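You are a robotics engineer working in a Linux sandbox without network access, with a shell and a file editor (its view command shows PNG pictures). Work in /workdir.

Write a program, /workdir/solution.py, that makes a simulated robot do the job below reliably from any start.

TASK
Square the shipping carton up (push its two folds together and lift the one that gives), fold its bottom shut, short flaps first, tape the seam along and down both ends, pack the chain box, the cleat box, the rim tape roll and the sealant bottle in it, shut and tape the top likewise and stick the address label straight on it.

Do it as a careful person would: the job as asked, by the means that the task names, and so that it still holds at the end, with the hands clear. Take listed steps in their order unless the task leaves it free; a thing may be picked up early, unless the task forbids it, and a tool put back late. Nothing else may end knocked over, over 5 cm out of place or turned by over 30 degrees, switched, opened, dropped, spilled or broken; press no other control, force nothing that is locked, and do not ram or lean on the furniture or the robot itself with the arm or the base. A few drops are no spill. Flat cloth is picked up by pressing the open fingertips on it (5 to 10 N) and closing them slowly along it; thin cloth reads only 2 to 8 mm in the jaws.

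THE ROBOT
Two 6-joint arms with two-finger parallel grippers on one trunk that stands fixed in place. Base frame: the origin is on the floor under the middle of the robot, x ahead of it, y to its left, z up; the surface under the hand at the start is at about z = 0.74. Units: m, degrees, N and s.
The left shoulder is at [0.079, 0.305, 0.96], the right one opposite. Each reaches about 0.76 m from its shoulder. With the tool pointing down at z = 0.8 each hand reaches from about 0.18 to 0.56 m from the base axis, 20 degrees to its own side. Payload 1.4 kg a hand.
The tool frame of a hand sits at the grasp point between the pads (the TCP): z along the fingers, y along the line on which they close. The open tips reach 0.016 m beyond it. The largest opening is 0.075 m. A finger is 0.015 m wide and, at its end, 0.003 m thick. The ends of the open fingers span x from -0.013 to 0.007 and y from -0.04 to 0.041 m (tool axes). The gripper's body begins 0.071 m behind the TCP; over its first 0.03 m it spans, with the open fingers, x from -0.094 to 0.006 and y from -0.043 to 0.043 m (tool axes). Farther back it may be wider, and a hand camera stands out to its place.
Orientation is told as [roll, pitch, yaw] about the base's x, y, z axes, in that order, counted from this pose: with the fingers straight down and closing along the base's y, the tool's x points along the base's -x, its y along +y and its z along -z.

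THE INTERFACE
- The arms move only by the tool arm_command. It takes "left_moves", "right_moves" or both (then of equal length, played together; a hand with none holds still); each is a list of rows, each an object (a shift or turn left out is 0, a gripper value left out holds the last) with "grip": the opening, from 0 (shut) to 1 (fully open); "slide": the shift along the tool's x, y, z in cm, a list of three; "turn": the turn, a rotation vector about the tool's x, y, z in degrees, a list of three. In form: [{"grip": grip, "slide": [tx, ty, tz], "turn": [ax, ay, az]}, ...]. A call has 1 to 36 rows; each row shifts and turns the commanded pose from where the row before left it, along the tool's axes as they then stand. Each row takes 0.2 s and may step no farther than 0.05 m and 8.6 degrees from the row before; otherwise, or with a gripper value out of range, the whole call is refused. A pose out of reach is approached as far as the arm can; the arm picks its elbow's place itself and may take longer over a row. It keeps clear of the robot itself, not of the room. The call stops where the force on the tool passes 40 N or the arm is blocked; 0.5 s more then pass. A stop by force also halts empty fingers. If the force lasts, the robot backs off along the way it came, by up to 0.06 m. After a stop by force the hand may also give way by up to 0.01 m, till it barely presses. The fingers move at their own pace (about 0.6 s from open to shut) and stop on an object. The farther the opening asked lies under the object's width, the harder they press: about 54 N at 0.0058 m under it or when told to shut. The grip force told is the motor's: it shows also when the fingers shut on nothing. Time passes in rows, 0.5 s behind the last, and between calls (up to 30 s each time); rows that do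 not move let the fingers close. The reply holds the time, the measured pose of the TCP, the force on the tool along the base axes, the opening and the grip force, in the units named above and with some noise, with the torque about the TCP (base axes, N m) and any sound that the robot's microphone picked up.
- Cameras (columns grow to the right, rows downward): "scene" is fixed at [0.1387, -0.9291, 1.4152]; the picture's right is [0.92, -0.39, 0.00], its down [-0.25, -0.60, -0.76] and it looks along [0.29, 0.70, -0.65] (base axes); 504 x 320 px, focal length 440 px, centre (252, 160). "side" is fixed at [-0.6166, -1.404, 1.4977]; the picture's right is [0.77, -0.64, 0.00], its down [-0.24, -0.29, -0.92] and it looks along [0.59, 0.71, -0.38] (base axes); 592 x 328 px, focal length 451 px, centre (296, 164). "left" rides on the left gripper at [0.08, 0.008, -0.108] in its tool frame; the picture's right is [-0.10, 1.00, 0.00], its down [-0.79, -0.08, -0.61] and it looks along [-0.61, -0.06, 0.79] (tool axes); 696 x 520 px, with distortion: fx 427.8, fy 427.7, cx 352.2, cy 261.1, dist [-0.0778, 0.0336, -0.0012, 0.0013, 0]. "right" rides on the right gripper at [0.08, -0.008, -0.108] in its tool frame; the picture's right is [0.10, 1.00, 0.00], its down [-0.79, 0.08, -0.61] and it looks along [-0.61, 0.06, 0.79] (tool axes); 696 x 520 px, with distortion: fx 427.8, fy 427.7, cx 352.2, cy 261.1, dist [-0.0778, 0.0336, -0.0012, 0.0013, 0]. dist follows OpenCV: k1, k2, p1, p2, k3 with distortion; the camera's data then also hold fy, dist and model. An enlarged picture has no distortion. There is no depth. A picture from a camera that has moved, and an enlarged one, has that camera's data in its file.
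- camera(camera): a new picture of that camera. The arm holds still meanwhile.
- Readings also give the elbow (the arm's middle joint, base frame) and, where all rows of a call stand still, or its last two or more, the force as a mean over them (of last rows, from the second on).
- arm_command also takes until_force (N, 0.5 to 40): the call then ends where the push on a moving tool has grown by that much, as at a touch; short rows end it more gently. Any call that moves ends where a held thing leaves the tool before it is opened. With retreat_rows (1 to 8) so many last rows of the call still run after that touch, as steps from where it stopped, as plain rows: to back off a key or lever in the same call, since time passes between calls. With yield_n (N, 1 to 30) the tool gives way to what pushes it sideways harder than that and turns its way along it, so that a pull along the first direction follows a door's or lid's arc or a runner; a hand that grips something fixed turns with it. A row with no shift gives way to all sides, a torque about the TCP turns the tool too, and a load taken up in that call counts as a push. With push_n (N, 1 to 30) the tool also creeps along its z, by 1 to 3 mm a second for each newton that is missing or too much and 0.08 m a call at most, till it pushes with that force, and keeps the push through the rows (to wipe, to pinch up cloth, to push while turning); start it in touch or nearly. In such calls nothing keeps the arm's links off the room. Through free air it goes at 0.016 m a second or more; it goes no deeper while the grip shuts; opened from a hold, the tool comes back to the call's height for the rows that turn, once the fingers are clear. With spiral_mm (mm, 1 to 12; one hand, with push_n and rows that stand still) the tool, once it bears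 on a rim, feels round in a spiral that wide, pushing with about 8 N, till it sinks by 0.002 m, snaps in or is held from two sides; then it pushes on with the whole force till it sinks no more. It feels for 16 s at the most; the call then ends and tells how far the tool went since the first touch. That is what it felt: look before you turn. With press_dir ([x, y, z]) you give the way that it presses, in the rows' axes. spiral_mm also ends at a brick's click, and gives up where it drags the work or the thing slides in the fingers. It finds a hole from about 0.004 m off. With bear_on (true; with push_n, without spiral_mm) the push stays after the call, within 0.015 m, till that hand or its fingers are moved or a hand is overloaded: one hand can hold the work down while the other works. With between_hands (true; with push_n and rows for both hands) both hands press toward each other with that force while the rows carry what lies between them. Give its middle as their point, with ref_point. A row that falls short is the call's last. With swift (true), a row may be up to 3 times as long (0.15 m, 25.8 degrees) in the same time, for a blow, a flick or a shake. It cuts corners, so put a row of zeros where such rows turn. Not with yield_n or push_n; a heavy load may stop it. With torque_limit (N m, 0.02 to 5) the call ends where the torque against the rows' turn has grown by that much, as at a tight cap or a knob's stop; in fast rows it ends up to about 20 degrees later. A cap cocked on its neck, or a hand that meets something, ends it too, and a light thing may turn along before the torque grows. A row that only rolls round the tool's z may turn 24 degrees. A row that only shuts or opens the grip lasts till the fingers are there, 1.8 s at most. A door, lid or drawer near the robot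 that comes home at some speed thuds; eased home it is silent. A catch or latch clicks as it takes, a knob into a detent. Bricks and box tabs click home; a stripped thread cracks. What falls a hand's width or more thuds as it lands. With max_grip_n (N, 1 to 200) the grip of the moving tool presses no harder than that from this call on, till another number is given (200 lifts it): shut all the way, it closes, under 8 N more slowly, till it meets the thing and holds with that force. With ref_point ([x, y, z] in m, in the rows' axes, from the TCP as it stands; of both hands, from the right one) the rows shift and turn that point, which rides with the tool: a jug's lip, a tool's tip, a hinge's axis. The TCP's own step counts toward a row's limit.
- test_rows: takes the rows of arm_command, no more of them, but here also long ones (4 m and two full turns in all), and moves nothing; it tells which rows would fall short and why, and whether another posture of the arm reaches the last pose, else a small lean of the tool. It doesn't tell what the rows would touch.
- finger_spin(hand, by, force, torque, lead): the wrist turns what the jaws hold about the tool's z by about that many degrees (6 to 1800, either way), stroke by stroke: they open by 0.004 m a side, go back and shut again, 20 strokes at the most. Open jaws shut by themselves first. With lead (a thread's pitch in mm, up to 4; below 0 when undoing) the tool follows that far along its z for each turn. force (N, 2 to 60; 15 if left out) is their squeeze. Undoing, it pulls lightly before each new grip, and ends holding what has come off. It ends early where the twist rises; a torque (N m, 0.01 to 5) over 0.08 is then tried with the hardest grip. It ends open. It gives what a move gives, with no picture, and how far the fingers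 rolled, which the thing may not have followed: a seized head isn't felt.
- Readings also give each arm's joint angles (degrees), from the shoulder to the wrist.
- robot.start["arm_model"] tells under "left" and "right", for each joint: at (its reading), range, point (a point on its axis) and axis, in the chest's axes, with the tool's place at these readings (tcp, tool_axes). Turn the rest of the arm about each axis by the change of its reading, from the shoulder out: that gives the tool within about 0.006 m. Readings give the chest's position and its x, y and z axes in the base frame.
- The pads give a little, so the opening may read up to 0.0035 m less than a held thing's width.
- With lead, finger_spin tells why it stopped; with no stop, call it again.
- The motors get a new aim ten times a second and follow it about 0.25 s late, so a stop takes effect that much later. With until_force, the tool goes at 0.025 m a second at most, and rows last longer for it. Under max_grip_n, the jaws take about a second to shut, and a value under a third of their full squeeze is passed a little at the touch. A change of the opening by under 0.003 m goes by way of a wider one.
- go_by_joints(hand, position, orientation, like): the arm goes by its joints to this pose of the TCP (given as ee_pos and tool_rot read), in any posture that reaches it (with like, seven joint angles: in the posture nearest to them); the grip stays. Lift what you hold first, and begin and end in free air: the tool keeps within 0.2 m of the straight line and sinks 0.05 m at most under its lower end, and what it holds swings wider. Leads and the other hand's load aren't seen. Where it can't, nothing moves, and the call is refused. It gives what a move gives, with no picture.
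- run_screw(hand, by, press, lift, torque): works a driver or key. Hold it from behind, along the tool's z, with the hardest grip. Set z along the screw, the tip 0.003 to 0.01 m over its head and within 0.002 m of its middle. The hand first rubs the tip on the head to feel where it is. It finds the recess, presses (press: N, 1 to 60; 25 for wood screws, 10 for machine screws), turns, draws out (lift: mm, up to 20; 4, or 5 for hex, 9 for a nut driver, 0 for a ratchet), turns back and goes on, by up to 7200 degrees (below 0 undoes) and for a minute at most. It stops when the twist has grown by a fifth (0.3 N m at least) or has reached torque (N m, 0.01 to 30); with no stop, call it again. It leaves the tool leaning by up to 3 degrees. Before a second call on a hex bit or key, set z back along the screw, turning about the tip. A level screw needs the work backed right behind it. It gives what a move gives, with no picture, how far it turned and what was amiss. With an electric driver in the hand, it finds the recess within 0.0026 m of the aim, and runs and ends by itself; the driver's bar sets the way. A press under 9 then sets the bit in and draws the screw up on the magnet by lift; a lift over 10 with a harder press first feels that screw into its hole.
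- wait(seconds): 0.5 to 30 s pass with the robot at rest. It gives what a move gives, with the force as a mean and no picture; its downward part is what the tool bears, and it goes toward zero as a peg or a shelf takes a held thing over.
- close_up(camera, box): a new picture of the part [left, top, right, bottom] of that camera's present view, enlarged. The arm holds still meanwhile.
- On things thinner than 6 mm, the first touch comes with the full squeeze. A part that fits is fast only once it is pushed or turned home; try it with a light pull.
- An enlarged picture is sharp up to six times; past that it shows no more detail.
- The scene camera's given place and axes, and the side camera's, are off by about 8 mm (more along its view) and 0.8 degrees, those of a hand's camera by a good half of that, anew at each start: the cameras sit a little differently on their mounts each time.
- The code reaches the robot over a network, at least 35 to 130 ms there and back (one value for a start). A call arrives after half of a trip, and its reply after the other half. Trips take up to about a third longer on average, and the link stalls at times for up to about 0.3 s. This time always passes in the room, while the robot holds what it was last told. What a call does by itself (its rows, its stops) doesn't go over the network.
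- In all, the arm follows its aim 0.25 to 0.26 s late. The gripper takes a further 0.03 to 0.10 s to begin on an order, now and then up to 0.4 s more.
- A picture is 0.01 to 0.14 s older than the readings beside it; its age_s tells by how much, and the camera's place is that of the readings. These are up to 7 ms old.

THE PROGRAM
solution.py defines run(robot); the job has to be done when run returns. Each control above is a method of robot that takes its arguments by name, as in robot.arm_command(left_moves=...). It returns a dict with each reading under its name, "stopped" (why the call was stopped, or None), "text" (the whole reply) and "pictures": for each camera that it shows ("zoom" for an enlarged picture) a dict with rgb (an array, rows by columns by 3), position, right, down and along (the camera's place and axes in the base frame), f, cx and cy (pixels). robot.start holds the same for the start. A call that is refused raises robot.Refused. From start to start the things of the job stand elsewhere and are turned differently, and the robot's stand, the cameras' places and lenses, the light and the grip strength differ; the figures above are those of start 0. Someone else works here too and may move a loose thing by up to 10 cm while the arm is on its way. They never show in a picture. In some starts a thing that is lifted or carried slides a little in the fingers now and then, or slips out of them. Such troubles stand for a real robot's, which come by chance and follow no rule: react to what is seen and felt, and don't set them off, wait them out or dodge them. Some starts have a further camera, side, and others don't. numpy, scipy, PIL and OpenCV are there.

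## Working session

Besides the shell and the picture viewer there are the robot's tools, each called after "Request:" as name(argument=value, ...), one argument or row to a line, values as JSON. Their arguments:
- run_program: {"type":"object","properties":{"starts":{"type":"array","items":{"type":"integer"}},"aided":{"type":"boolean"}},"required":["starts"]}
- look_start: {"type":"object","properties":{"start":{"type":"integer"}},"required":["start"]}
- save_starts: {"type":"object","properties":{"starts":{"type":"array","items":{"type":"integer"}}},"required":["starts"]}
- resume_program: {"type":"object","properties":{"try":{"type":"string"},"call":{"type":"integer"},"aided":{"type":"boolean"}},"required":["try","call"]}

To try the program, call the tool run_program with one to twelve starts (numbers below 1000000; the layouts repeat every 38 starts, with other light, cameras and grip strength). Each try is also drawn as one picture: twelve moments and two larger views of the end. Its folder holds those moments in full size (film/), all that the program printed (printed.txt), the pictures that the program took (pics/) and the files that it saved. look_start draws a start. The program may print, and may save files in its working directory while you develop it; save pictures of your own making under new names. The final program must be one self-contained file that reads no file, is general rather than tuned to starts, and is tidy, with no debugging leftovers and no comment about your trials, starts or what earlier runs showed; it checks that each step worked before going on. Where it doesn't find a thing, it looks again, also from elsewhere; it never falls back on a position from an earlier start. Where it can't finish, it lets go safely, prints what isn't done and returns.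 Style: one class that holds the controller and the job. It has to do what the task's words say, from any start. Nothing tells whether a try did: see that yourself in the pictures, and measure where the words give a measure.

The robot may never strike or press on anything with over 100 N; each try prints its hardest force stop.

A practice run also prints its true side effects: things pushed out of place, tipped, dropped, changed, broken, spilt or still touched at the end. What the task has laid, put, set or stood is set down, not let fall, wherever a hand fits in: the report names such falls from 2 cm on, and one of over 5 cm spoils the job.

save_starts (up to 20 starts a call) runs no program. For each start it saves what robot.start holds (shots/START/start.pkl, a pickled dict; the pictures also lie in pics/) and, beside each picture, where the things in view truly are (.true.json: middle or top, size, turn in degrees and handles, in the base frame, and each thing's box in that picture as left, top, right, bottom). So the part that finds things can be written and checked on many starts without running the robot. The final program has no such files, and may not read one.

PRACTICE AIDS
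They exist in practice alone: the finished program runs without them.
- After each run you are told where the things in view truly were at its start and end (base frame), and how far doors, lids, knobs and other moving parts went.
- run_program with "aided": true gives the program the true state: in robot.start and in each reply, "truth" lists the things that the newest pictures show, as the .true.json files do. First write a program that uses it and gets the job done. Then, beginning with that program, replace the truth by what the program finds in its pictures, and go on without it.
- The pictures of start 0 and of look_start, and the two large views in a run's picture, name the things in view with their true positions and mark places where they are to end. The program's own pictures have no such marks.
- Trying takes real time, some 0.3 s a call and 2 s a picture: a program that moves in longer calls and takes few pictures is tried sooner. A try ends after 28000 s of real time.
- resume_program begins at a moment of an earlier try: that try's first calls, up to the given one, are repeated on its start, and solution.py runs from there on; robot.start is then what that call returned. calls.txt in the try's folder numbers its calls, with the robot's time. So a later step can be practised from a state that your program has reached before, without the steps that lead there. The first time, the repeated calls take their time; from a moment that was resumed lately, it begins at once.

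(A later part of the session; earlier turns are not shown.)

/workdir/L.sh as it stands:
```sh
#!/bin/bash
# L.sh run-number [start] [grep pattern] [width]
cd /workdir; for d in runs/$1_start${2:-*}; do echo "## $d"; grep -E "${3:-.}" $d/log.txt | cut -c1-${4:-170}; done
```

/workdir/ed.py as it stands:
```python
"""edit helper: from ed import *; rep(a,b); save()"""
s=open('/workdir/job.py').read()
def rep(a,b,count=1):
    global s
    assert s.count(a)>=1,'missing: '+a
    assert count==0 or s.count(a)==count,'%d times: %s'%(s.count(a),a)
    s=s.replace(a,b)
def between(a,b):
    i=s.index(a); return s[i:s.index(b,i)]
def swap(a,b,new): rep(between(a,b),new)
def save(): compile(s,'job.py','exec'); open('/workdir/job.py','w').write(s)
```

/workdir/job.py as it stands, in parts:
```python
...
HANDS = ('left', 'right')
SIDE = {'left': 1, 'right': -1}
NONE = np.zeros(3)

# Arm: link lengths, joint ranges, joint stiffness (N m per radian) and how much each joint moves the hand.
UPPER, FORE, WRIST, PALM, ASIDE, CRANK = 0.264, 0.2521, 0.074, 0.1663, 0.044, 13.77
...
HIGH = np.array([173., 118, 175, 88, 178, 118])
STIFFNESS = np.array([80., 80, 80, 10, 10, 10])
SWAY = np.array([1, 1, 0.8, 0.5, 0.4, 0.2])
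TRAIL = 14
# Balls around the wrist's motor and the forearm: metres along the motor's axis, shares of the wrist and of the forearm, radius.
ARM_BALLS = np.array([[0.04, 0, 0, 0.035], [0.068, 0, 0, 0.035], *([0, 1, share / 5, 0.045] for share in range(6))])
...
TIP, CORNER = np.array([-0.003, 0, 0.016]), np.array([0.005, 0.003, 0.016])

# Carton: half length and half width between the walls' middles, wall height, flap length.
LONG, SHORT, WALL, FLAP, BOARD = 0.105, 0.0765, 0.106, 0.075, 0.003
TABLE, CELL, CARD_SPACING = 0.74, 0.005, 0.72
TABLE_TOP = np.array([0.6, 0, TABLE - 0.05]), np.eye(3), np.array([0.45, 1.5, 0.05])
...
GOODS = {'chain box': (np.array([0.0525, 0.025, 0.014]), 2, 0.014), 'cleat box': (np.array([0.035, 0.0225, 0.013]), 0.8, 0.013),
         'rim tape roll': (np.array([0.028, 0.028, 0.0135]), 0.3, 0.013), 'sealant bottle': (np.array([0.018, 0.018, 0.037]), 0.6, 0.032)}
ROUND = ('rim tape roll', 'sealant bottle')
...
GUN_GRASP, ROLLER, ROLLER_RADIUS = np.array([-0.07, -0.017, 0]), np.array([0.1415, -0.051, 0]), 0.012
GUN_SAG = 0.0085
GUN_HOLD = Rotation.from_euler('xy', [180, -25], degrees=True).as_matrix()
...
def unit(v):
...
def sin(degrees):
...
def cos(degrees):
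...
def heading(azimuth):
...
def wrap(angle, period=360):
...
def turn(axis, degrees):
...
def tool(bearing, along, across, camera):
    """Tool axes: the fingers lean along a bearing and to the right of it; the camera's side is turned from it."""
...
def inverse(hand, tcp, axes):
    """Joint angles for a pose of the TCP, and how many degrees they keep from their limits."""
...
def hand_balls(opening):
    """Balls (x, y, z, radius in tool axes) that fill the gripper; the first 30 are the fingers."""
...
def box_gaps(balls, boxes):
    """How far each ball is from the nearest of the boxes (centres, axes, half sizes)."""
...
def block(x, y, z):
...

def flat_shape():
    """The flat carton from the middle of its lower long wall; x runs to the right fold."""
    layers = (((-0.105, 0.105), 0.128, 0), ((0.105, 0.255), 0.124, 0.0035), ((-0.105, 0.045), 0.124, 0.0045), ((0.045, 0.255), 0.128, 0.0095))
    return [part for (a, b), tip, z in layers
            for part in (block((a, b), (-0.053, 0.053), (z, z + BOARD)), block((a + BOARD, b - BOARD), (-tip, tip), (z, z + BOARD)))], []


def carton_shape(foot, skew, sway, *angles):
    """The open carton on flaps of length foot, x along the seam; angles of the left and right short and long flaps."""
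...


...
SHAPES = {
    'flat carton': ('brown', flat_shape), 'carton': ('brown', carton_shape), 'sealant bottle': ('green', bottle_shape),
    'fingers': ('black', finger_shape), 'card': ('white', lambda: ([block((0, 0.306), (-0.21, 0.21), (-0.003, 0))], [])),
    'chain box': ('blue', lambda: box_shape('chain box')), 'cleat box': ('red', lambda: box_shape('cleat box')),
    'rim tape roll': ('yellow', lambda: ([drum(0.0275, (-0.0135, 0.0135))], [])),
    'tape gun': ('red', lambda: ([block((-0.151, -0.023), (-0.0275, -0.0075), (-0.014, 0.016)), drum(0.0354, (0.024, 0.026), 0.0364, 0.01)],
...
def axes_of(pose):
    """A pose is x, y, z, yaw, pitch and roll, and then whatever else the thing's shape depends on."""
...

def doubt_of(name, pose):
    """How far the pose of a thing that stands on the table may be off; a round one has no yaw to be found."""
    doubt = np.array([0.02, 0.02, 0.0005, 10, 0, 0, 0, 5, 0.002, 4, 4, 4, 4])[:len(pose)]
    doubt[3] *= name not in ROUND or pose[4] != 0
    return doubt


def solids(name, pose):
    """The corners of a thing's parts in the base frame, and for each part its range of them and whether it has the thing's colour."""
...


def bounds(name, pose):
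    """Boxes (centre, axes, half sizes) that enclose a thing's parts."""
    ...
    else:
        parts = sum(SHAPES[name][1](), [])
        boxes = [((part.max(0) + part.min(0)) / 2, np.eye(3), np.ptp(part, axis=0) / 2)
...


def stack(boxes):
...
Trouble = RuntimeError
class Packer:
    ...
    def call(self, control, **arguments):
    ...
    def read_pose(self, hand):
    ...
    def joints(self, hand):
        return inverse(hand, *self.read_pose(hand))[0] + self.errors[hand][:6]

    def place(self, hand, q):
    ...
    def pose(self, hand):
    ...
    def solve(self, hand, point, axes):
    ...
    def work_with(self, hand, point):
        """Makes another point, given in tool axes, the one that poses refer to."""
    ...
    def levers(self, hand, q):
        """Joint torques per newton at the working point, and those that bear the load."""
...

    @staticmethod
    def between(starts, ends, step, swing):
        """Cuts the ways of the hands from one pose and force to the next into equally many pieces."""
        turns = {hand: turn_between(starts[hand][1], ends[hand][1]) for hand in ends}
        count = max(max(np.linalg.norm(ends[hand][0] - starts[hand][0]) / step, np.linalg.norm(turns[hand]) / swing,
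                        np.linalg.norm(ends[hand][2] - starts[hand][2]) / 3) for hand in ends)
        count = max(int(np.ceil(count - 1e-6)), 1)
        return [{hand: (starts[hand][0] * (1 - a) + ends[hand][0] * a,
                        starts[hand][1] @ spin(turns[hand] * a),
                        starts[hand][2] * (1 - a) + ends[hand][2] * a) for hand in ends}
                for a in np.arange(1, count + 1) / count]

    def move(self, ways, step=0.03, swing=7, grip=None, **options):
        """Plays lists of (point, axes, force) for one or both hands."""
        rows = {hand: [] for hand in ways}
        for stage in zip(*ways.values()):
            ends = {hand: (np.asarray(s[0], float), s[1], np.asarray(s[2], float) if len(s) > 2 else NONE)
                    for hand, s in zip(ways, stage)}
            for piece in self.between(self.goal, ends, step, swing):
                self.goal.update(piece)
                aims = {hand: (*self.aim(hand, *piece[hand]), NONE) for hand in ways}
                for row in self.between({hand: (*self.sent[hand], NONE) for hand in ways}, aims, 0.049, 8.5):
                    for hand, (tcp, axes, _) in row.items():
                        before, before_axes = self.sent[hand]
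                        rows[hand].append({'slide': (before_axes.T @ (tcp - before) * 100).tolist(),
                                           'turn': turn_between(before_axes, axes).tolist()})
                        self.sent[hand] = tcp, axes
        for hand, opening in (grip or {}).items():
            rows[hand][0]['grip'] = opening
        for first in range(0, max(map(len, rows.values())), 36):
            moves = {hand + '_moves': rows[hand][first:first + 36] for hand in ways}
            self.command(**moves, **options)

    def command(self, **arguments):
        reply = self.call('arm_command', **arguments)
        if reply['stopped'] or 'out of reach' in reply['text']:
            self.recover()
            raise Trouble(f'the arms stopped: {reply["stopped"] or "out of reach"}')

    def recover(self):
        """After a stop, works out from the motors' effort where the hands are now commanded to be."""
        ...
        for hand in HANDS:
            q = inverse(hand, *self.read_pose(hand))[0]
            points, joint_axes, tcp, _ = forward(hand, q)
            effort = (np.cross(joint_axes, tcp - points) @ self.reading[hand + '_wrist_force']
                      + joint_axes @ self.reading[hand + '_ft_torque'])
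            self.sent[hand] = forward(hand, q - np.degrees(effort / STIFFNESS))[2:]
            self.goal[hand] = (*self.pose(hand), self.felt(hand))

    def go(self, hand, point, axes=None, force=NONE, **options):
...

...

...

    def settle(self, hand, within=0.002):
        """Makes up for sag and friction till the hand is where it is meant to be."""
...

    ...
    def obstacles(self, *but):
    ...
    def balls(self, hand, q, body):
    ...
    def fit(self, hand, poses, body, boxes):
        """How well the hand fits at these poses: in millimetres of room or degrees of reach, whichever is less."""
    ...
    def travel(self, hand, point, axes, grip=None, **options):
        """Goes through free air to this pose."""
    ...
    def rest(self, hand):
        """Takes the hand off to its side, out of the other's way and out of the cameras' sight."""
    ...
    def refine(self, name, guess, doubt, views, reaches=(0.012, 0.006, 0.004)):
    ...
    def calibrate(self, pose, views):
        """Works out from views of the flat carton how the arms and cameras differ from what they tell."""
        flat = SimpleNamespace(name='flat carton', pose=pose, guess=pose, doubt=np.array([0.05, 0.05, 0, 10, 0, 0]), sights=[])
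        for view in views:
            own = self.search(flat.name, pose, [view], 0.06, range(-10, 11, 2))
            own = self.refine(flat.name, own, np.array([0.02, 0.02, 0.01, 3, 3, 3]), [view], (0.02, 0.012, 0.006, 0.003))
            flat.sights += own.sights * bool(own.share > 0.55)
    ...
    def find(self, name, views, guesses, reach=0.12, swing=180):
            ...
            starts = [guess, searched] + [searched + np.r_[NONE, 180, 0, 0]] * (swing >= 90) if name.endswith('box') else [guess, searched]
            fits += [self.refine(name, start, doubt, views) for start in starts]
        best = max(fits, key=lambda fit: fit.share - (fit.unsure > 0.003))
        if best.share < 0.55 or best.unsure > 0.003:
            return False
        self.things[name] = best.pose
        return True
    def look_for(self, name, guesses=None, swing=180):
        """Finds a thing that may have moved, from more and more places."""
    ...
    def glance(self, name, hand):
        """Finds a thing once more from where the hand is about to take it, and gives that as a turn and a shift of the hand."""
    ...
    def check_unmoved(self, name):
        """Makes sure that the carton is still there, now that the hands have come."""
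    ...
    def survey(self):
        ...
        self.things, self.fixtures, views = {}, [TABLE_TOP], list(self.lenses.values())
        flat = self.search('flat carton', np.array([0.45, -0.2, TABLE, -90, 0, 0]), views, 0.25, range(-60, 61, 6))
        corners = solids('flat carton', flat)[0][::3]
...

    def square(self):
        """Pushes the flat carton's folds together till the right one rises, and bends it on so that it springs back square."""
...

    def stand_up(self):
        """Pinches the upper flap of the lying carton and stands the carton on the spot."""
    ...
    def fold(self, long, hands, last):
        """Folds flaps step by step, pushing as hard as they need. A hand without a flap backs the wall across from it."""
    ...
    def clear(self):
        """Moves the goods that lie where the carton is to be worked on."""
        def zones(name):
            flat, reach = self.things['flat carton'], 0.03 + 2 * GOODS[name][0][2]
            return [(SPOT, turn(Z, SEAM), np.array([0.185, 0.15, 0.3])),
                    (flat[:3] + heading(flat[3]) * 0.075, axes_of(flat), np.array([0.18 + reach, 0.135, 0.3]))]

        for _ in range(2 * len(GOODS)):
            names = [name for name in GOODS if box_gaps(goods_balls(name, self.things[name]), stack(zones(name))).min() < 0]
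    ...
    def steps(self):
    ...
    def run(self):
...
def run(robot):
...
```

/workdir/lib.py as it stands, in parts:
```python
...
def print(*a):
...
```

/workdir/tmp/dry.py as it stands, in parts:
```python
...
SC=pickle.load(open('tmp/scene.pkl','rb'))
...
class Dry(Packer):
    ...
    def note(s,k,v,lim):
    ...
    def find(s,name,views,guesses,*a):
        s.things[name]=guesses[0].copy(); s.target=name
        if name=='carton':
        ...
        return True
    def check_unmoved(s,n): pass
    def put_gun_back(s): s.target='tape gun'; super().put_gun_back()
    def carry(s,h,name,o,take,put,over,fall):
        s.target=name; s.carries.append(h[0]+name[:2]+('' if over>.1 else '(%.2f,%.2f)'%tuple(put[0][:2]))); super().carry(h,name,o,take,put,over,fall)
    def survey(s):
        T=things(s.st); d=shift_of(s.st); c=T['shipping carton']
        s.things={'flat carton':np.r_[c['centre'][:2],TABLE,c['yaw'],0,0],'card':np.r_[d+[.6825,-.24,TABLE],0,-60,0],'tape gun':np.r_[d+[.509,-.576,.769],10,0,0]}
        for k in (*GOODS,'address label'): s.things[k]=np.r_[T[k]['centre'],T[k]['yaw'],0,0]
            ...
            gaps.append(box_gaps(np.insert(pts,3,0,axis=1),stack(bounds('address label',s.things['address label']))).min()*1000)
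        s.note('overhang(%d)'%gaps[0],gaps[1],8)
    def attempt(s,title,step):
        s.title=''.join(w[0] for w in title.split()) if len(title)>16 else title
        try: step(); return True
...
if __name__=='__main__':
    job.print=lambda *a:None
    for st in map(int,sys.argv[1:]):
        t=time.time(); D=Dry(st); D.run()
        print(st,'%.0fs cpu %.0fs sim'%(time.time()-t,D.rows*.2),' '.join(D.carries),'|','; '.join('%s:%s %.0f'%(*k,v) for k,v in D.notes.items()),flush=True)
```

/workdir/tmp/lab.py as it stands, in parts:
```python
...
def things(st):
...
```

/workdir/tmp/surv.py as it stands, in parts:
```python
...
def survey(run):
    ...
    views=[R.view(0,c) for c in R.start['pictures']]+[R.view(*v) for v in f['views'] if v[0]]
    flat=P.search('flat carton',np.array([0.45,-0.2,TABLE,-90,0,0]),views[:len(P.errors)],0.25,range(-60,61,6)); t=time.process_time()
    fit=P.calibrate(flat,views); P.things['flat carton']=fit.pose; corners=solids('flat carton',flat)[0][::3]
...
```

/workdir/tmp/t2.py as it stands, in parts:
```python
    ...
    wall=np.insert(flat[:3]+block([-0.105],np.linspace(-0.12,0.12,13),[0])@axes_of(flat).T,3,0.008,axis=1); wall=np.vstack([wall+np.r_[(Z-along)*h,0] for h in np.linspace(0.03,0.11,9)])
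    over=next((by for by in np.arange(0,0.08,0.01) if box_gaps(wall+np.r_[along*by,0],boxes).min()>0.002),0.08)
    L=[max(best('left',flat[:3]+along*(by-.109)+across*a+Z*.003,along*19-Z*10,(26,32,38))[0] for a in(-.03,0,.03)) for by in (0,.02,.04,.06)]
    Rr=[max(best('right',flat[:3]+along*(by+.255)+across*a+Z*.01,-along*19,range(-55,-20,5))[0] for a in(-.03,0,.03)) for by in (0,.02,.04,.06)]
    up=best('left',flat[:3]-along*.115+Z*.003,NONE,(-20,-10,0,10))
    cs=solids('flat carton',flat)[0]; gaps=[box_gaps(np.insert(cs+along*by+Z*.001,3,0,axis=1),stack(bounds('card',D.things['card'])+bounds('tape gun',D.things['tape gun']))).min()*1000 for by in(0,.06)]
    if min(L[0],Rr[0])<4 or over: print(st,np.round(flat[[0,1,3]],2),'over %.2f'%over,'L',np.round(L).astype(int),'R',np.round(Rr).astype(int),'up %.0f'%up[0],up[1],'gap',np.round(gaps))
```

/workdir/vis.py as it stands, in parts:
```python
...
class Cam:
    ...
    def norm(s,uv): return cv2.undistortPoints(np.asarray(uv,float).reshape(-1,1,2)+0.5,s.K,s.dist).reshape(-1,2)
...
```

```bash
cd /workdir; cat > tmp/t3.py <<'E'
from dry import *
for st in (12,14,15,16,25,26,29,30,32,36):
    D=Dry(st); D.survey(); 
    for k in GOODS: del D.things[k]
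    flat=D.things['flat carton']; along,across=heading(flat[3]),heading(flat[3]+90); body,boxes=hand_balls(0),D.obstacles('flat carton')
    for h in HANDS: D.work_with(h,CORNER*[1,-SIDE[h],1])
    res=[]
    for cams in ([160],[160,140,120],[20,0,-20,200]):
      o=[]
      for a,la,ls,cam in itertools.product((-.04,-.015,.015),range(-15,46,5),range(-55,-10,5),cams):
        at=flat[:3]+along*.255+across*a+Z*.01; R=tool(flat[3]+90,la,ls,cam); q,m=D.solve('right',at,R)
        if m<0: continue
        t=np.abs(np.degrees(D.levers('right',q)[0]@(-along*19)/STIFFNESS)); b=D.balls('right',q,body)+[0,0,.006,0]
        g={k:box_gaps(b,stack(bounds(k,D.things[k]))).min()*1000 for k in('card','tape gun')}; g['table']=box_gaps(b,stack([TABLE_TOP])).min()*1000
        o.append((min(m-4,*g.values(),8)-2*max(t.max()-13,0),a,la,ls,cam,'m%.0f'%m,'tr%.0f(J%d)'%(t.max(),t.argmax()+1),np.round(list(g.values())).astype(int).tolist()))
      b=max(o) if o else [-99]; res.append(' '.join(['%.0f'%b[0]]+[str(x) for x in b[1:]]))
    print(st,np.round(flat[[0,1,3]],2),' | '.join(res))
E
./py tmp/t3.py
```

```text
12 [  0.42  -0.3  -84.  ] -7 -0.04 45 -25 160 m37 tr20(J4) [226, 6, 13] | -6 -0.04 45 -20 140 m39 tr20(J4) [230, 7, 13] | -3 -0.04 35 -50 -20 m2 tr13(J4) [237, 0, 1]
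14 [  0.42  -0.2  -70.  ] -2 0.015 15 -15 160 m13 tr18(J4) [103, 27, 15] | -2 0.015 15 -15 160 m13 tr18(J4) [103, 27, 15] | -1 0.015 10 -15 200 m16 tr17(J4) [111, 41, 15]
15 [  0.47  -0.18 -61.  ] -3 0.015 45 -15 160 m21 tr18(J4) [105, 23, 14] | -2 0.015 45 -15 140 m15 tr18(J4) [100, 13, 13] | -5 -0.015 45 -15 200 m44 tr19(J4) [141, 28, 17]
16 [  0.48  -0.19 -74.  ] 1 0.015 40 -15 160 m44 tr16(J4) [99, 9, 14] | 1 0.015 40 -15 160 m44 tr16(J4) [99, 9, 14] | 2 0.015 45 -20 200 m45 tr16(J4) [107, 15, 17]
25 [  0.44  -0.29 -86.  ] 1 -0.04 45 -40 160 m22 tr17(J4) [247, 25, 12] | 3 -0.04 45 -35 120 m31 tr15(J4) [254, 9, 9] | -0 0.015 10 -15 200 m18 tr17(J4) [155, 36, 15]
26 [  0.52  -0.06 -90.  ] 4 -0.04 45 -35 160 m41 tr15(J5) [191, 10, 12] | 4 -0.04 45 -35 160 m41 tr15(J5) [191, 10, 12] | 4 -0.04 35 -45 200 m34 tr15(J5) [188, 12, 12]
29 [  0.49  -0.18 -74.  ] 3 0.015 45 -20 160 m44 tr15(J4) [138, 8, 14] | 3 0.015 45 -20 160 m44 tr15(J4) [138, 8, 14] | 3 0.015 45 -25 200 m41 tr16(J4) [146, 21, 16]
30 [  0.42  -0.24 -84.  ] -1 -0.015 45 -30 160 m34 tr17(J4) [238, 11, 13] | -1 -0.015 45 -30 160 m34 tr17(J4) [238, 11, 13] | 2 -0.04 20 -50 0 m8 tr14(J4) [276, 4, 7]
32 [  0.46  -0.2  -72.  ] -1 0.015 40 -15 160 m48 tr18(J4) [116, 9, 14] | -1 0.015 40 -15 160 m48 tr18(J4) [116, 9, 14] | 0 0.015 45 -15 200 m47 tr17(J4) [126, 25, 17]
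36 [  0.52  -0.12 -87.  ] -11 -0.04 45 -15 160 m56 tr18(J5) [181, -2, 14] | -11 -0.04 45 -15 160 m56 tr18(J5) [181, -2, 14] | -4 -0.04 45 -15 200 m51 tr19(J5) [180, 8, 17]
```

```bash
cd /workdir; sed -i 's/for by in (0,.02,.04,.06)\]/for by in (-.09,-.06,-.03,0,.03,.06,.09)]/; s/for a in(-.03,0,.03)/for a in(-.02,0,.02)/; s/for by in(0,.06)\]/for by in(-.09,0,.09)]/' tmp/t2.py; python3 - <<'E'
s=open('/workdir/tmp/t2.py').read()
s=s.replace("np.arange(0,0.08,0.01) if","np.arange(-.09,0.08,0.01) if").replace("if min(L[0],Rr[0])<4 or over:","if min(L[3],Rr[3])<6 or over>0:").replace("'up %.0f'%up[0],up[1],","")
open('/workdir/tmp/t2.py','w').write(s)
E
./py tmp/t2.py
```

```text
4 [  0.47  -0.26 -96.  ] over 0.01 L [0 1 2 8 8 8 8] R [ 8  8  8  7  4 -3 -4] gap [36. 29.  2.]
6 [  0.44  -0.19 -87.  ] over -0.09 L [8 8 8 8 8 8 8] R [  8   8   6   5 -11 -23 -26] gap [56. 52. -9.]
9 [   0.48   -0.18 -104.  ] over 0.05 L [-33 -27 -20 -13  -9  -1   8] R [8 8 8 8 8 8 8] gap [66. 54. 19.]
12 [  0.42  -0.3  -84.  ] over -0.09 L [8 8 8 8 8 8 8] R [  4  -1 -15 -23 -22 -23 -88] gap [72.  5. -9.]
13 [   0.47   -0.22 -115.  ] over 0.01 L [8 8 8 8 8 8 8] R [8 8 8 8 8 8 8] gap [23. -0. -5.]
14 [  0.42  -0.2  -70.  ] over -0.09 L [8 8 8 8 8 8 8] R [  7   6   1  -3 -12 -26 -73] gap [85. 55. -7.]
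15 [  0.47  -0.18 -61.  ] over -0.09 L [8 8 8 8 8 8 8] R [   4    1   -2  -65 -104 -133 -162] gap [70. 27. -1.]
16 [  0.48  -0.19 -74.  ] over -0.09 L [8 8 8 8 8 8 8] R [  8   8   4  -2 -14 -31 -89] gap [33. 11. -9.]
23 [  0.46  -0.12 -90.  ] over -0.02 L [8 8 8 8 8 8 8] R [  8   8   6   4   3  -9 -21] gap [40. 40. -9.]
24 [  0.43  -0.17 -96.  ] over 0.02 L [8 8 8 8 8 8 8] R [8 8 8 8 8 8 6] gap [76. 69. 29.]
25 [  0.44  -0.29 -86.  ] over -0.09 L [8 8 8 8 8 8 8] R [  8   5   4   2  -1  -5 -13] gap [106.  63.  -9.]
26 [  0.52  -0.06 -90.  ] over -0.02 L [8 8 8 8 8 8 8] R [  8   8   4   2   0 -12 -22] gap [40. 40. -9.]
28 [  0.55  -0.24 -89.  ] over -0.06 L [-12  -1   8   8   8   8   8] R [  8   8   6   4 -10 -25 -33] gap [ 9.  8. -9.]
29 [  0.49  -0.18 -74.  ] over -0.09 L [8 8 8 8 8 8 8] R [  8   8   6   1  -5 -23 -85] gap [74. 49. -5.]
30 [  0.42  -0.24 -84.  ] over -0.09 L [8 8 8 8 8 8 8] R [  8   7   3  -1  -3 -11 -23] gap [110.  20.  -9.]
32 [  0.46  -0.2  -72.  ] over -0.09 L [8 8 8 8 8 8 8] R [  8   6   2  -3 -13 -33 -90] gap [57. 30. -9.]
34 [  0.34  -0.13 -82.  ] over -0.09 L [8 8 8 8 8 8 8] R [  8   8   6   5  -2 -17 -16] gap [94. 81. -9.]
35 [  0.5   -0.16 -96.  ] over 0.03 L [8 8 8 8 8 8 8] R [8 8 8 8 8 8 8] gap [57. 50. 34.]
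36 [  0.52  -0.12 -87.  ] over -0.07 L [8 8 8 8 8 8 8] R [  4   3  -3 -13 -23 -26 -25] gap [26. 20. -7.]
37 [  0.52  -0.16 -90.  ] over -0.02 L [8 8 8 8 8 8 8] R [  8   8   6   5   3  -9 -21] gap [40. 40. -9.]
```

```bash
cd /workdir; cp job.py tmp/job_066.py; cat > e1.py <<'E'
from ed import *
import ed
# flex
rep("""# Arm: link lengths, joint ranges, joint stiffness (N m per radian) and how much each joint moves the hand.""",
"""# Arm: link lengths, joint ranges, joint stiffness (N m per radian), how far the links bend, unread, for each degree that
# a motor gives, and how much each joint moves the hand.""")
rep("STIFFNESS = np.array([80., 80, 80, 10, 10, 10])","FLEX = np.array([0.14, 0.14, 0.14, 0.05, 0.07, 0.07])\nSTIFFNESS = np.array([80, 80, 80, 10, 10, 10]) / (1 + FLEX)")
rep("TRAIL = 14\n","TRAIL = 14.5\n")
rep("""        return inverse(hand, *self.read_pose(hand))[0] + self.errors[hand][:6]
""","""        q = inverse(hand, *self.read_pose(hand))[0]
        return q + self.errors[hand][:6] - FLEX * wrap(inverse(hand, *self.sent[hand])[0] - q)
""")
rep("np.degrees(effort / STIFFNESS))[2:]","np.degrees(effort / STIFFNESS) / (1 + FLEX))[2:]")
rep("GUN_SAG = 0.0085","GUN_SAG = 0.0055")
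# tube
swap("def flat_shape():","def carton_shape(",'''def tube_shape(angle):
    """The carton as it comes, lying on a long wall with the short ones at this angle; x runs from that wall's middle to the right fold."""
    rise, normal = X * cos(angle) + Z * sin(angle), Z * cos(angle) - X * sin(angle)
    left, right = Z * 0.004 - X * LONG, Z * 0.004 + X * LONG
    walls = ((left, X, 2 * LONG, -Z, 0.128), (right, rise, GABLE, -normal, 0.124),
             (left, rise, GABLE, normal, 0.124), (left + rise * GABLE, X, 2 * LONG, Z, 0.128))
    return [start + block((slot, length - slot), (-half, half), (0, BOARD)) @ [way, Y, out]
            for start, way, length, out, tip in walls for slot, half in ((0, WALL / 2), (BOARD, tip))], []


''')
rep("""# Carton: half length and half width between the walls' middles, wall height, flap length.
LONG, SHORT, WALL, FLAP, BOARD = 0.105, 0.0765, 0.106, 0.075, 0.003""","""# Carton: half length and half width between the walls' middles, length of a short wall, wall height, flap length, thickness.
LONG, SHORT, GABLE, WALL, FLAP, BOARD = 0.105, 0.0765, 0.15, 0.106, 0.075, 0.003""")
rep("'flat carton': ('brown', flat_shape)","'flat carton': ('brown', tube_shape)")
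swap("def doubt_of(","def solids(",'''def doubt_of(name, pose):
    """How far the pose of a thing that stands on the table may be off; a round one has no yaw to be found."""
    shape = {'carton': [0, 5, 0.002, 4, 4, 4, 4], 'flat carton': 0.1 * pose[6:]}.get(name, [])
    return np.r_[0.02, 0.02, 0.0005, 10 * (name not in ROUND or pose[4] != 0), 0, 0, shape]


''')
rep("parts = sum(SHAPES[name][1](), [])","parts = sum(SHAPES[name][1](*pose[6:]), [])")
rep("doubt=np.array([0.05, 0.05, 0, 10, 0, 0]), sights=[])","doubt=np.array([0.05, 0.05, 0, 10, 0, 0, 0]), sights=[])")
rep("np.array([0.02, 0.02, 0.01, 3, 3, 3]), [view]","np.array([0.02, 0.02, 0.01, 3, 3, 3, 0]), [view]")
rep("np.array([0.45, -0.2, TABLE, -90, 0, 0]), views, 0.25","np.array([0.45, -0.2, TABLE, -90, 0, 0, 2]), views, 0.25")
rep("""            fits += [self.refine(name, start, doubt, views) for start in starts]
        best = max(fits, key=lambda fit: fit.share - (fit.unsure > 0.003))
""","""            fits += [self.refine(name, start, doubt, views) for start in starts]
            best = max(fits, key=lambda fit: fit.share - (fit.unsure > 0.003))
            if best.share > 0.85:
                break
""")
swap("    def square(self):","    def stand_up(self):",'''    @staticmethod
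    def at_fold(hand, flat, lean, angle=2, back=0., up=0.):
        """Pose of a fingertip's leading corner at its fold; the right hand comes upright as its fold rises."""
        along = heading(flat[3])
        if hand == 'left':
            at = Z * 0.003 - along * LONG
        else:
            at = Z * (0.004 + GABLE * sin(angle)) + along * (LONG + GABLE * cos(angle))
            lean = lean[0], np.interp(angle, (25, 80), (lean[1], -8))
        return np.r_[flat[:2], TABLE] + at - along * back * SIDE[hand] + Z * up, tool(flat[3] + 90, *lean, 180 + 20 * SIDE[hand])

    def fold_leans(self, flat, boxes):
        """How well the hands can push at the folds, and how they lean for it."""
        def worth(hand, lean):
            poses = [self.at_fold(hand, flat, lean, angle, 0.005, 0.008) for angle in ((2,) if hand == 'left' else (flat[6], 80, 140))]
            trail = np.degrees(self.levers(hand, self.solve(hand, *poses[0])[0])[0] @ heading(flat[3]) * 18 / STIFFNESS)
            return (min(self.fit(hand, poses, body, boxes), 8) - 2 * max(np.abs(trail).max() - TRAIL + 1, 0)
                    - abs(lean[0] - 15) / 25 - abs(abs(lean[1]) - 38) / 15)

        body, best = hand_balls(0), {}
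        for hand, sideways in (('left', (26, 32, 38)), ('right', range(-50, -20, 5))):
            self.work_with(hand, CORNER * [1, -SIDE[hand], 1])
            best[hand] = max((worth(hand, lean), lean) for lean in itertools.product(range(0, 46, 5), sideways))
            self.work_with(hand, TIP)
        return min(value for value, _ in best.values()), {hand: lean for hand, (_, lean) in best.items()}

    def best_shift(self, flat):
        """How far the flat carton is to be slid to the right so that the hands and the opening walls have room."""
        boxes, best = self.obstacles('flat carton', *GOODS), (-np.inf, 0)
        wall = block(np.linspace(0.03, GABLE, 9), np.linspace(-0.125, 0.125, 13), [0])
        swept = np.vstack([wall @ [unit(Z - X), Y, Z] - X * LONG, wall + X * LONG + Z * 0.01]) @ axes_of(flat).T
        for by in (0, -0.03, 0.03, -0.06, 0.06, -0.09, 0.09):
            shifted = flat + np.r_[heading(flat[3]) * by, np.zeros(4)]
            room = 1000 * box_gaps(np.insert(shifted[:3] + swept, 3, 0, axis=1), boxes).min()
            if min(room, 4) - 30 * abs(by) > best[0]:
                best = max(best, (min(room, 4, self.fold_leans(shifted, boxes)[0]) - 30 * abs(by), by))
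        return best[1]

    def nudge(self, flat, by):
        """Slides the flat carton to the right, or to the left, with one fingertip."""
        def way(lean):
            start = flat[:3] + along * (-LONG - 0.003 if by > 0 else LONG + GABLE + 0.003) + Z * 0.003
            return [(start + along * shift + Z * up, tool(flat[3] + 90, lean, 0, 180))
                    for shift, up in ((-ahead, 0.03), (-ahead, 0), (by, 0), (by - ahead, 0.03))]

        hand, along, ahead, boxes = HANDS[by < 0], heading(flat[3]), math.copysign(0.008, by), self.obstacles('flat carton')
        self.work_with(hand, CORNER * [1, 0, 1])
        poses = max(map(way, (15, 5, 25, 35, 45)), key=lambda poses: min(self.fit(hand, [(at + Z * 0.008, axes) for at, axes in poses],
                                                                                  hand_balls(0), boxes), 6))
        self.travel(hand, *poses[0], grip=0, max_grip_n=200)
        self.go(hand, *poses[1], step=0.008)
        self.settle(hand)
        self.move({hand: [(*pose, self.goal[hand][2]) for pose in poses[2:]]}, step=0.008)
        self.work_with(hand, TIP)
        self.things['flat carton'] = flat + np.r_[along * by, np.zeros(4)]

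    def open_up(self, flat):
        """Pushes the folds together till the right one rises, and bends it on so far that it springs back square."""
        def tip(hand, angle=2, force=NONE, back=0., up=0.):
            return *self.at_fold(hand, flat, leans[hand], angle, back + backs[hand], up + ups[hand]), force

        def push(angle, force, step=0.008):
            way = unit(along * (2 * LONG + GABLE * cos(angle)) + Z * GABLE * sin(angle))
            self.move({'left': [tip('left', angle, along * force * (way @ along) - Z * (3 + force / 5))],
                       'right': [tip('right', angle, lift - way * force)]}, step=step)
            return np.linalg.norm(self.pose('right')[0] - self.pose('left')[0])

        def rise(hand):
            return self.pose(hand)[0][2] - self.goal[hand][0][2]

        along, first, hardest = heading(flat[3]), flat[6], min(17.5 + self.failures, 20)
        leans, backs, ups = self.fold_leans(flat, self.obstacles('flat carton'))[1], dict.fromkeys(HANDS, 0.), dict.fromkeys(HANDS, 0.)
        for hand in HANDS:
            self.work_with(hand, CORNER * [1, -SIDE[hand], 1])
            self.travel(hand, *tip(hand, first, NONE, 0.01, 0.03)[:2], grip=0, max_grip_n=200)
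        self.check_unmoved('flat carton')
        self.move({'left': [tip('left', 2, NONE, 0.002, 0.008), tip('left', 2, -Z * 3, 0.002)]}, step=0.005)
        if rise('left') > 0.008:
            raise Trouble('the left hand does not get down to its fold')
        ups['left'] = rise('left')
        if first < 10:
            lowest = 0.006 * abs(tip('right')[1][2, 1]) - 0.009
            self.move({'right': [tip('right', 2, NONE, 0.01, 0.003), tip('right', 2, -Z * 2.5, 0.01, lowest)]}, step=0.005)
            ups['right'] = rise('right')
        ups['right'] += self.random.uniform(-0.0015, 0.0015) * bool(self.failures)
        self.go('right', *tip('right', first, NONE, 0.005))
        self.settle('right', 0.001)
        lift, backs['right'] = self.goal['right'][2] * Z, -0.004
        forces = {8: hardest, 16: hardest - 1, 25: 15, 36: 12, 48: 9.5, 64: 7, 80: 5.5, 95: 5}
        for share in (0, 0.1, 0.3, 0.6, 1):
            shut = push(first, share * np.interp(first, list(forces), list(forces.values())), 0.002)
            for hand in HANDS:
                backs[hand] -= 0.001 + np.clip((self.pose(hand)[0] - self.goal[hand][0]) @ along * SIDE[hand], -0.01, 0.01)
            if first < 10 and shut < 0.34:
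                raise Trouble('a fingertip has slipped over its fold')
        for angle in (angle for angle in forces if angle > first):
            span = push(angle, forces[angle])
            if angle == 48 and first < 10 and not shut - 0.055 < span < shut - 0.015:
                for lower in (25, 2):
                    push(lower, 8)
                raise Trouble('the carton does not open')
        self.things['flat carton'] = np.r_[flat[:6], 87]
        ups['right'] += np.clip(rise('right'), -0.005, 0.005)
        self.move({'left': [tip('left', 2, -Z * 2)], 'right': [tip('right', 98, -along * 1.5 - Z * 9)]}, step=0.008)
        self.move({'left': [tip('left', 2, NONE, 0.002, 0.003), tip('left', 2, NONE, 0.02, 0.03), tip('left', 2, NONE, 0.06, 0.12)]}, step=0.015)
        self.rest('left')
        self.move({'right': [tip('right', angle, -Z * force) for angle, force in ((110, 7), (120, 5), (135, 4))]}, step=0.006)
        for angle in (143, 150, 157):
            self.go('right', *tip('right', angle, -along - Z * 3), step=0.006)
            if rise('right') > 0.006:
                break
        self.call('wait', seconds=4)
        self.move({'right': [tip('right', 130, -Z * 1.2), tip('right', 100, -Z * 0.8)]}, step=0.006)
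        self.go('right', *tip('right', 95, NONE, 0, 0.04))
        self.work_with('right', TIP)

    def square(self):
        for _ in range(5):
            known = self.things['flat carton']
            flat = self.look_for('flat carton', [np.r_[known[:6], angle] for angle in sorted((2, 25, 45, 65, 87), key=lambda a: abs(a - known[6]))], 30)
            if flat[6] > 81:
                break
            by = self.best_shift(flat) if flat[6] < 10 else 0
            if by:
                self.nudge(flat, by)
            else:
                self.open_up(flat)
        else:
            raise Trouble('the carton does not stay square')
        del self.things['flat carton']
        self.things['carton'] = np.r_[flat[:3] + axes_of(flat) @ [SHORT * cos(flat[6]), WALL / 2 + FLAP, SHORT + BOARD / 2],
                                      flat[3] + 180, 0, -90, FLAP, 90 - flat[6], np.zeros(5)]

''')
rep("""        def zones(name):
            flat, reach = self.things['flat carton'], 0.03 + 2 * GOODS[name][0][2]
""","""        def zones(name):
            reach = 0.03 + 2 * GOODS[name][0][2] + abs(by) / 2
""")
rep("(flat[:3] + heading(flat[3]) * 0.075, axes_of(flat), np.array([0.18 + reach, 0.135, 0.3]))]\n\n","(flat[:3] + heading(flat[3]) * (GABLE + by) / 2, axes_of(flat), np.array([0.18 + reach, 0.135, 0.3]))]\n\n        flat = self.things['flat carton']\n        by = self.best_shift(flat)\n")
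save()
E
python3 e1.py; sed -i 's/np.array(\[0.45,-0.2,TABLE,-90,0,0\])/np.array([0.45,-0.2,TABLE,-90,0,0,2])/' tmp/surv.py; ./py tmp/surv.py 066_start37 066_start29 2>&1 | cut -c1-220
python3 - <<'E'
s=open('/workdir/tmp/dry.py').read()
s=s.replace("TABLE,c['yaw'],0,0],'card'","TABLE,c['yaw'],0,0,2],'card'")
s=s.replace("    def check_unmoved(s,n): pass\n","    def check_unmoved(s,n): pass\n    def glance(s,n,h): return lambda p,R:(p,R)\n    def nudge(s,f,by): s.carries.append('nudge%+.2f'%by); super().nudge(f,by)\n    def joints(s,h): return inverse(h,*s.read_pose(h))[0]\n")
s=s.replace("        s.note('overhang(%d)'%gaps[0],gaps[1],8)\n","")
open('/workdir/tmp/dry.py','w').write(s)
E
./py tmp/dry.py 9 12 15 36 13
```

```text
066_start37 calib 0.98 (4s) card 27/86 tape 98/98 addr 23/94 chai 1/77/54 clea 0/71/96 rim  0/98 seal 0/88 (17s)
    [-13 -1]  tape [0 3 0]0 addr [1 0 -1]1 chai [3 2 0]0 clea [1 -1 0]0 rim  [0 -1 0]0 seal [3 0 1]0 card [682, -238]
    [-13 0]  tape [0 3 0]0 addr [2 0 -2]1 chai [2 1 0]1 clea [1 -1 1]1 rim  [1 0 0]0 seal [2 0 1]0 card [682, -239] (25s)
066_start29 calib 0.96 (3s) card 75/75 tape 17/98 addr 12/92 chai 8/68/95 clea 2/81/76 rim  0/88 seal 0/89 (16s)
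    [2 -5]  tape [-2 2 0]-0 addr [-2 -1 -1]-0 chai [0 2 0]0 clea [1 0 -1]-0 rim  [0 1 0]0 seal [1 0 -1]0 card [733, -230]
    [3 -4]  tape [0 2 1]-0 addr [-1 0 -2]0 chai [-1 1 -1]0 clea [1 0 -1]0 rim  [0 1 -1]0 seal [0 0 -1]0 card [733, -229] (24s)
9 49s cpu 1271s sim lch(0.37,0.18) lri(0.29,0.24) lse(0.29,0.04) nudge+0.09 lch(0.37,0.10) rch lcl(0.39,0.08) rcl lri(0.39,0.06) rri rse | stcu:l-address -10; stcu:r-gun 2; ptsb:rJ4 1
12 47s cpu 1222s sim lcl(0.24,0.00) rse(0.24,-0.34) lri(0.57,-0.02) nudge-0.09 nudge-0.03 lch(0.33,0.08) rch rcl lri(0.33,0.04) rri rse | stcu:r-gun -14; sioih:rJ4 0; ftsbf:rJ4 1; ptsb:rJ4 1
15 52s cpu 1228s sim lch(0.44,0.12) lse(0.33,0.18) nudge-0.06 lch(0.35,0.08) rch lcl(0.33,0.06) rcl lri(0.33,0.04) rri lse(0.33,0.04) rse | stcu:rtrail -16; sioih:rJ4 0; ftsbf:rJ4 1; ptsb:rJ4 1
36 49s cpu 1203s sim lri(0.31,0.26) nudge-0.06 lch(0.35,0.08) rch lcl(0.37,0.06) rcl lri(0.35,0.06) rri lse(0.35,0.04) rse | stcu:r-gun -19; stcu:l-cleat -5; stcu:l-address -5; stcu:rtrail -15; sioih:rJ4 0; ftsbf:rJ4 2; ptsb:rJ4 1
13 42s cpu 1133s sim lse(0.24,-0.02) lch(0.31,0.04) rch rcl lri(0.33,0.04) rri rse | sioih:carton-card -1; ptsb:rJ4 1
```

```bash
cd /workdir; cat > tmp/t3.py <<'E'
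from dry import *
for st,by in ((9,.09),(12,-.09),(36,-.06),(15,-.06),(32,-.06),(35,.03)):
    D=Dry(st); D.survey(); 
    for k in GOODS: del D.things[k]
    flat=D.things['flat carton']; along,across=heading(flat[3]),heading(flat[3]+90); boxes=D.obstacles('flat carton'); hand=HANDS[by<0]; D.work_with(hand,CORNER*[1,0,1])
    start=flat[:3]+along*(-LONG-.011 if by>0 else LONG+GABLE+.011)+Z*.011; res=[]
    for sides,cams,asides in (([0],[180],[0]),([0,10,20],[180],[0]),([0,10],[180,150,210],[0]),([0,10],[180],[0,-.02])):
        o=[(min(D.fit(hand,[(start+across*a,R),(start+across*a+along*by,R)],hand_balls(0),boxes),8),la,ls,cam,a) for la in(5,15,25,35,45) for ls in sides for cam in cams for a in asides for R in [tool(flat[3]+90,la,-ls*SIDE[hand],cam)]]
        res.append('%.0f %s %s %s %s'%max(o))
    g=D.things['tape gun']; print(st,' | '.join(res),(g[:3]+axes_of(g)@[.036,.01,0]-flat[:3])@axes_of(flat), things(st)['shipping carton']['centre'],SC[st]['gun'])
E
./py tmp/t3.py; ./L.sh 066 12 'tape gun' | head -3
```

```text
9 8 45 0 180 0 | 8 45 0 180 0 | 8 45 0 180 0 | 8 45 10 180 -0.02 [0.4049 0.1656 0.029 ] [0.48, -0.177, 0.742] [ 0.5124 -0.623   0.769   9.0025  0.      0.    ]
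12 -10 45 0 180 0 | -5 45 20 180 0 | -4 45 10 210 0 | -6 45 10 180 -0.02 [0.3151 0.043  0.029 ] [0.417, -0.301, 0.742] [ 0.4457 -0.6199  0.769  12.3985  0.      0.    ]
36 2 45 0 180 0 | 8 45 20 180 0 | 8 45 10 210 0 | 8 45 10 180 0 [0.3355 0.0032 0.029 ] [0.522, -0.125, 0.742] [ 0.5062 -0.4806  0.769  10.9228  0.      0.    ]
15 8 45 0 180 0 | 8 45 20 180 0 | 8 45 10 210 0 | 8 45 10 180 0 [ 0.3921 -0.0804  0.029 ] [0.473, -0.178, 0.742] [ 0.5532 -0.5822  0.769  10.8264  0.      0.    ]
32 8 45 0 180 0 | 8 45 20 180 0 | 8 45 10 210 0 | 8 45 10 180 0 [ 0.3732 -0.029   0.029 ] [0.455, -0.196, 0.742] [ 0.5105 -0.5799  0.769   9.9582  0.      0.    ]
35 8 45 0 180 0 | 8 45 20 180 0 | 8 45 10 210 0 | 8 45 10 180 0 [0.4434 0.0946 0.029 ] [0.495, -0.159, 0.742] [ 0.5034 -0.6256  0.769  12.5954  0.      0.    ]
## runs/066_start12
   [40] found tape gun 23v 0.92/760 u0.2 [448 -626 769] 11  err [-11 0 0] 0.5
   [283] found tape gun 3v 0.97/199 u0.4 [449 -628 770] 12  err [0 0 1] 0.0
```

```bash
cd /workdir; cat > e1.py <<'E'
from ed import *
rep("""    else:
        parts = sum(SHAPES[name][1](*pose[6:]), [])
""","""    elif name == 'tape gun':
        boxes = [(np.array([0.036, 0.01, 0]), turn(Z, angle), np.array([0.055, 0.023, 0.028])) for angle in range(0, 180, 45)]
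        boxes += [(np.array([x, y, 0]), np.eye(3), np.array(half)) for x, y, *half in ((-0.08, -0.017, 0.075, 0.011, 0.018), (0.11, -0.03, 0.045, 0.035, 0.029))]
    else:
        parts = sum(SHAPES[name][1](*pose[6:]), [])
""")
swap("        def way(lean):\n            start = flat[:3] + along","        self.travel(hand, *poses[0], grip=0, max_grip_n=200)\n        self.go(hand, *poses[1], step=0.008)",'''        def way(aside, sideways, lean):
            start = flat[:3] + axes_of(flat) @ [-LONG - 0.003 if by > 0 else LONG + GABLE + 0.003, aside, 0.003]
            return [(start + along * shift + Z * up, tool(flat[3] + 90, lean, -sideways * SIDE[hand], 180))
                    for shift, up in ((-ahead, 0.03), (-ahead, 0), (by, 0), (by - ahead, 0.03))]

        hand, along, ahead, boxes = HANDS[by < 0], heading(flat[3]), math.copysign(0.006, by), self.obstacles('flat carton')
        self.work_with(hand, CORNER * [1, 0, 1])
        poses = max(itertools.starmap(way, itertools.product((0, -0.02, -0.04), (0, 10, 20), (15, 5, 25, 35, 45))),
                    key=lambda poses: min(self.fit(hand, [(at + Z * 0.008, axes) for at, axes in poses], hand_balls(0), boxes), 6))
''')
save()
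E
python3 e1.py; sed -i "s/s.target=name$/s.target=name/" tmp/dry.py; python3 - <<'E'
s=open('/workdir/tmp/dry.py').read()
s=s.replace("np.r_[d+[.509,-.576,.769],10,0,0]","SC[s.st]['gun']").replace("        D=Dry(st); D.run()","XX")
s=s.replace("    def attempt(s,title,step):\n","    last=99\n    def steps(s): return super().steps()[:s.last+1]\n    def attempt(s,title,step):\n").replace("    job.print=lambda *a:None\n","    job.print=lambda *a:None; Dry.last=int(sys.argv.pop(1))\n")
open('/workdir/tmp/dry.py','w').write(s)
E
./py tmp/dry.py 2 9 12 36 ; sed -n '/== 6 /,/== 7 /p' runs/066_start37/log.txt | grep -v 'bB=' | cut -c1-150
```

```text
9 14s cpu 233s sim lch(0.37,0.18) lri(0.29,0.24) lse(0.29,0.04) nudge+0.09 | stcu:l-address -10; stcu:r-gun -3
12 13s cpu 257s sim lcl(0.24,0.00) rse(0.24,-0.34) lri(0.57,-0.02) nudge-0.09 nudge-0.03 | stcu:r-gun -4
36 6s cpu 146s sim lri(0.31,0.26) nudge-0.06 | stcu:r-gun -19; stcu:l-cleat -5; stcu:l-address -5; stcu:rtrail -16
== 6 tape the bottom [call 219, t 498, real 509, cpu 46]
   [225] found carton 4v 0.95/529 u0.2 [399 -159 739] 136 [2 1 89 89 52 52] err [3 1 -2] 0.1
   [231] found tape gun 3v 0.99/232 u0.3 [496 -575 769] 10  err [1 0 0] -0.1
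   [233] take_gun:1302 |r [398 -613 843] e[0 2 1] a0 F[0 0 0] w75
   [234] glance tape gun 1v 1.00/96 u0.6 [496 -576 769] 10  err [1 -1 0] -0.1
   [235] take_gun:1304 |r [417 -609 798] e[-1 0 2] a0 F[1 0 -1] w75
   [236] take_gun:1305 |r [418 -609 797] e[0 0 0] a0 F[1 0 -1] w75
   [237] take_gun:1306 |r [430 -604 769] e[-1 1 0] a0 F[1 0 -1] w75
   [239] take_gun:1314 |r [642 -573 868] e[0 -1 -1] a1 F[0 0 0] w22
   [241] hold_down:1340 |l [350 -115 997] e[-2 -1 0] a0 F[0 0 0] w53
   [242] hold_down:1341 |l [347 -113 925] e[-4 1 3] a1 F[2 -1 -16] w52
   [244] tape:1358 |r [506 -261 881] e[3 -1 2] a0 F[0 0 -1] w22
        roller read [-148, 1, -40] true [-154, 6, -43] F(D,N,Z) [-0.2  0.4 -0.7]
   [245] tape:1359 |r [484 -239 880] e[0 3 1] a1 F[-3 2 0] w22
        roller read [-116, 2, -41] true [-128, 6, -43] F(D,N,Z) [ 3.8 -0.2 -0.2]
   [248] tape:1362 |r [416 -186 937] e[-4 -6 -6] a2 F[0 0 -4] w22
        roller read [-31, -8, 16] true [-37, -3, 14] F(D,N,Z) [ 0.3  0.1 -4.1]
   [249] tape:1366 |l [308 -74 961] e[-1 -1 -2] a1 F[0 0 0] w53 // heard: rip
        roller read [-31, -8, 16] true [-37, -4, 14] F(D,N,Z) [ 0.3  0.2 -4.1]
   [250] tape:1369 |l [519 -62 977] e[-2 -2 2] a0 F[0 0 0] w0 // heard: rip
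        roller read [-31, -8, 16] true [-37, -4, 14] F(D,N,Z) [ 0.3  0.2 -4.2]
   [251] tape:1370 |r [322 -89 935] e[-5 1 -8] a1 F[1 0 -3] w22 // heard: rip
        roller read [104, -2, 14] true [96, 5, 13] F(D,N,Z) [-0.2  0.9 -3.3]
   [252] tape:1371 |l [450 -133 953] e[-2 0 -2] a1 F[0 0 1] w0
        roller read [104, -2, 14] true [96, 5, 13] F(D,N,Z) [-0.2  0.9 -3.3]
   [253] tape:1372 |l [450 -133 924] e[-3 0 -1] a1 F[0 0 -12] w0
        roller read [104, -2, 14] true [96, 5, 13] F(D,N,Z) [-0.2  0.8 -3.2]
   [254] tape:1373 |r [338 -150 930] e[27 -75 73] a17 F[1 -1 -8] w22 // heard: snap rip
        roller read [51, -35, 9] true [40, -29, 13] F(D,N,Z) [-1.2 -0.1 -8.3]
   [255] tape:1375 |r [385 -119 933] e[75 -44 76] a16 F[3 3 -12] w22 // heard: snap rip
        roller read [38, 20, 12] true [23, 24, 16] F(D,N,Z) [  0.2   3.9 -12.4]
   [256] tape:1378 |r [278 -42 901] e[2 0 2] a1 F[0 0 0] w22 // heard: snap
        roller read [169, 1, -20] true [161, 5, -23] F(D,N,Z) [ 0.1 -0.1 -0.3]
   [257] tape:1379 |l [451 -133 971] e[-1 -1 -4] a0 F[0 1 1] w0
        roller read [169, 1, -20] true [161, 5, -23] F(D,N,Z) [ 0.1 -0.2 -0.2]
   [261] put_gun_back:1326 |r [427 -606 840] e[-4 -2 1] a0 F[2 0 -1] w22
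   [262] put_gun_back:1327 |r [427 -607 787] e[-3 -2 3] a0 F[2 0 -2] w22
   [263] put_gun_back:1328 |r [428 -607 771] e[-3 -3 2] a1 F[1 0 -2] w22
   [264] put_gun_back:1331 |r [427 -607 769] e[-4 -3 0] a1 F[1 0 -1] w22
   [266] put_gun_back:1333 |r [395 -615 837] e[-4 0 -5] a1 F[0 0 0] w75
        fB=90 rB=92 fT=-0 rT=-0 rW=87 ([355, -212, 869], -44.0, 90)
== 7 lay the carton down [call 266, t 630, real 675, cpu 51]
```

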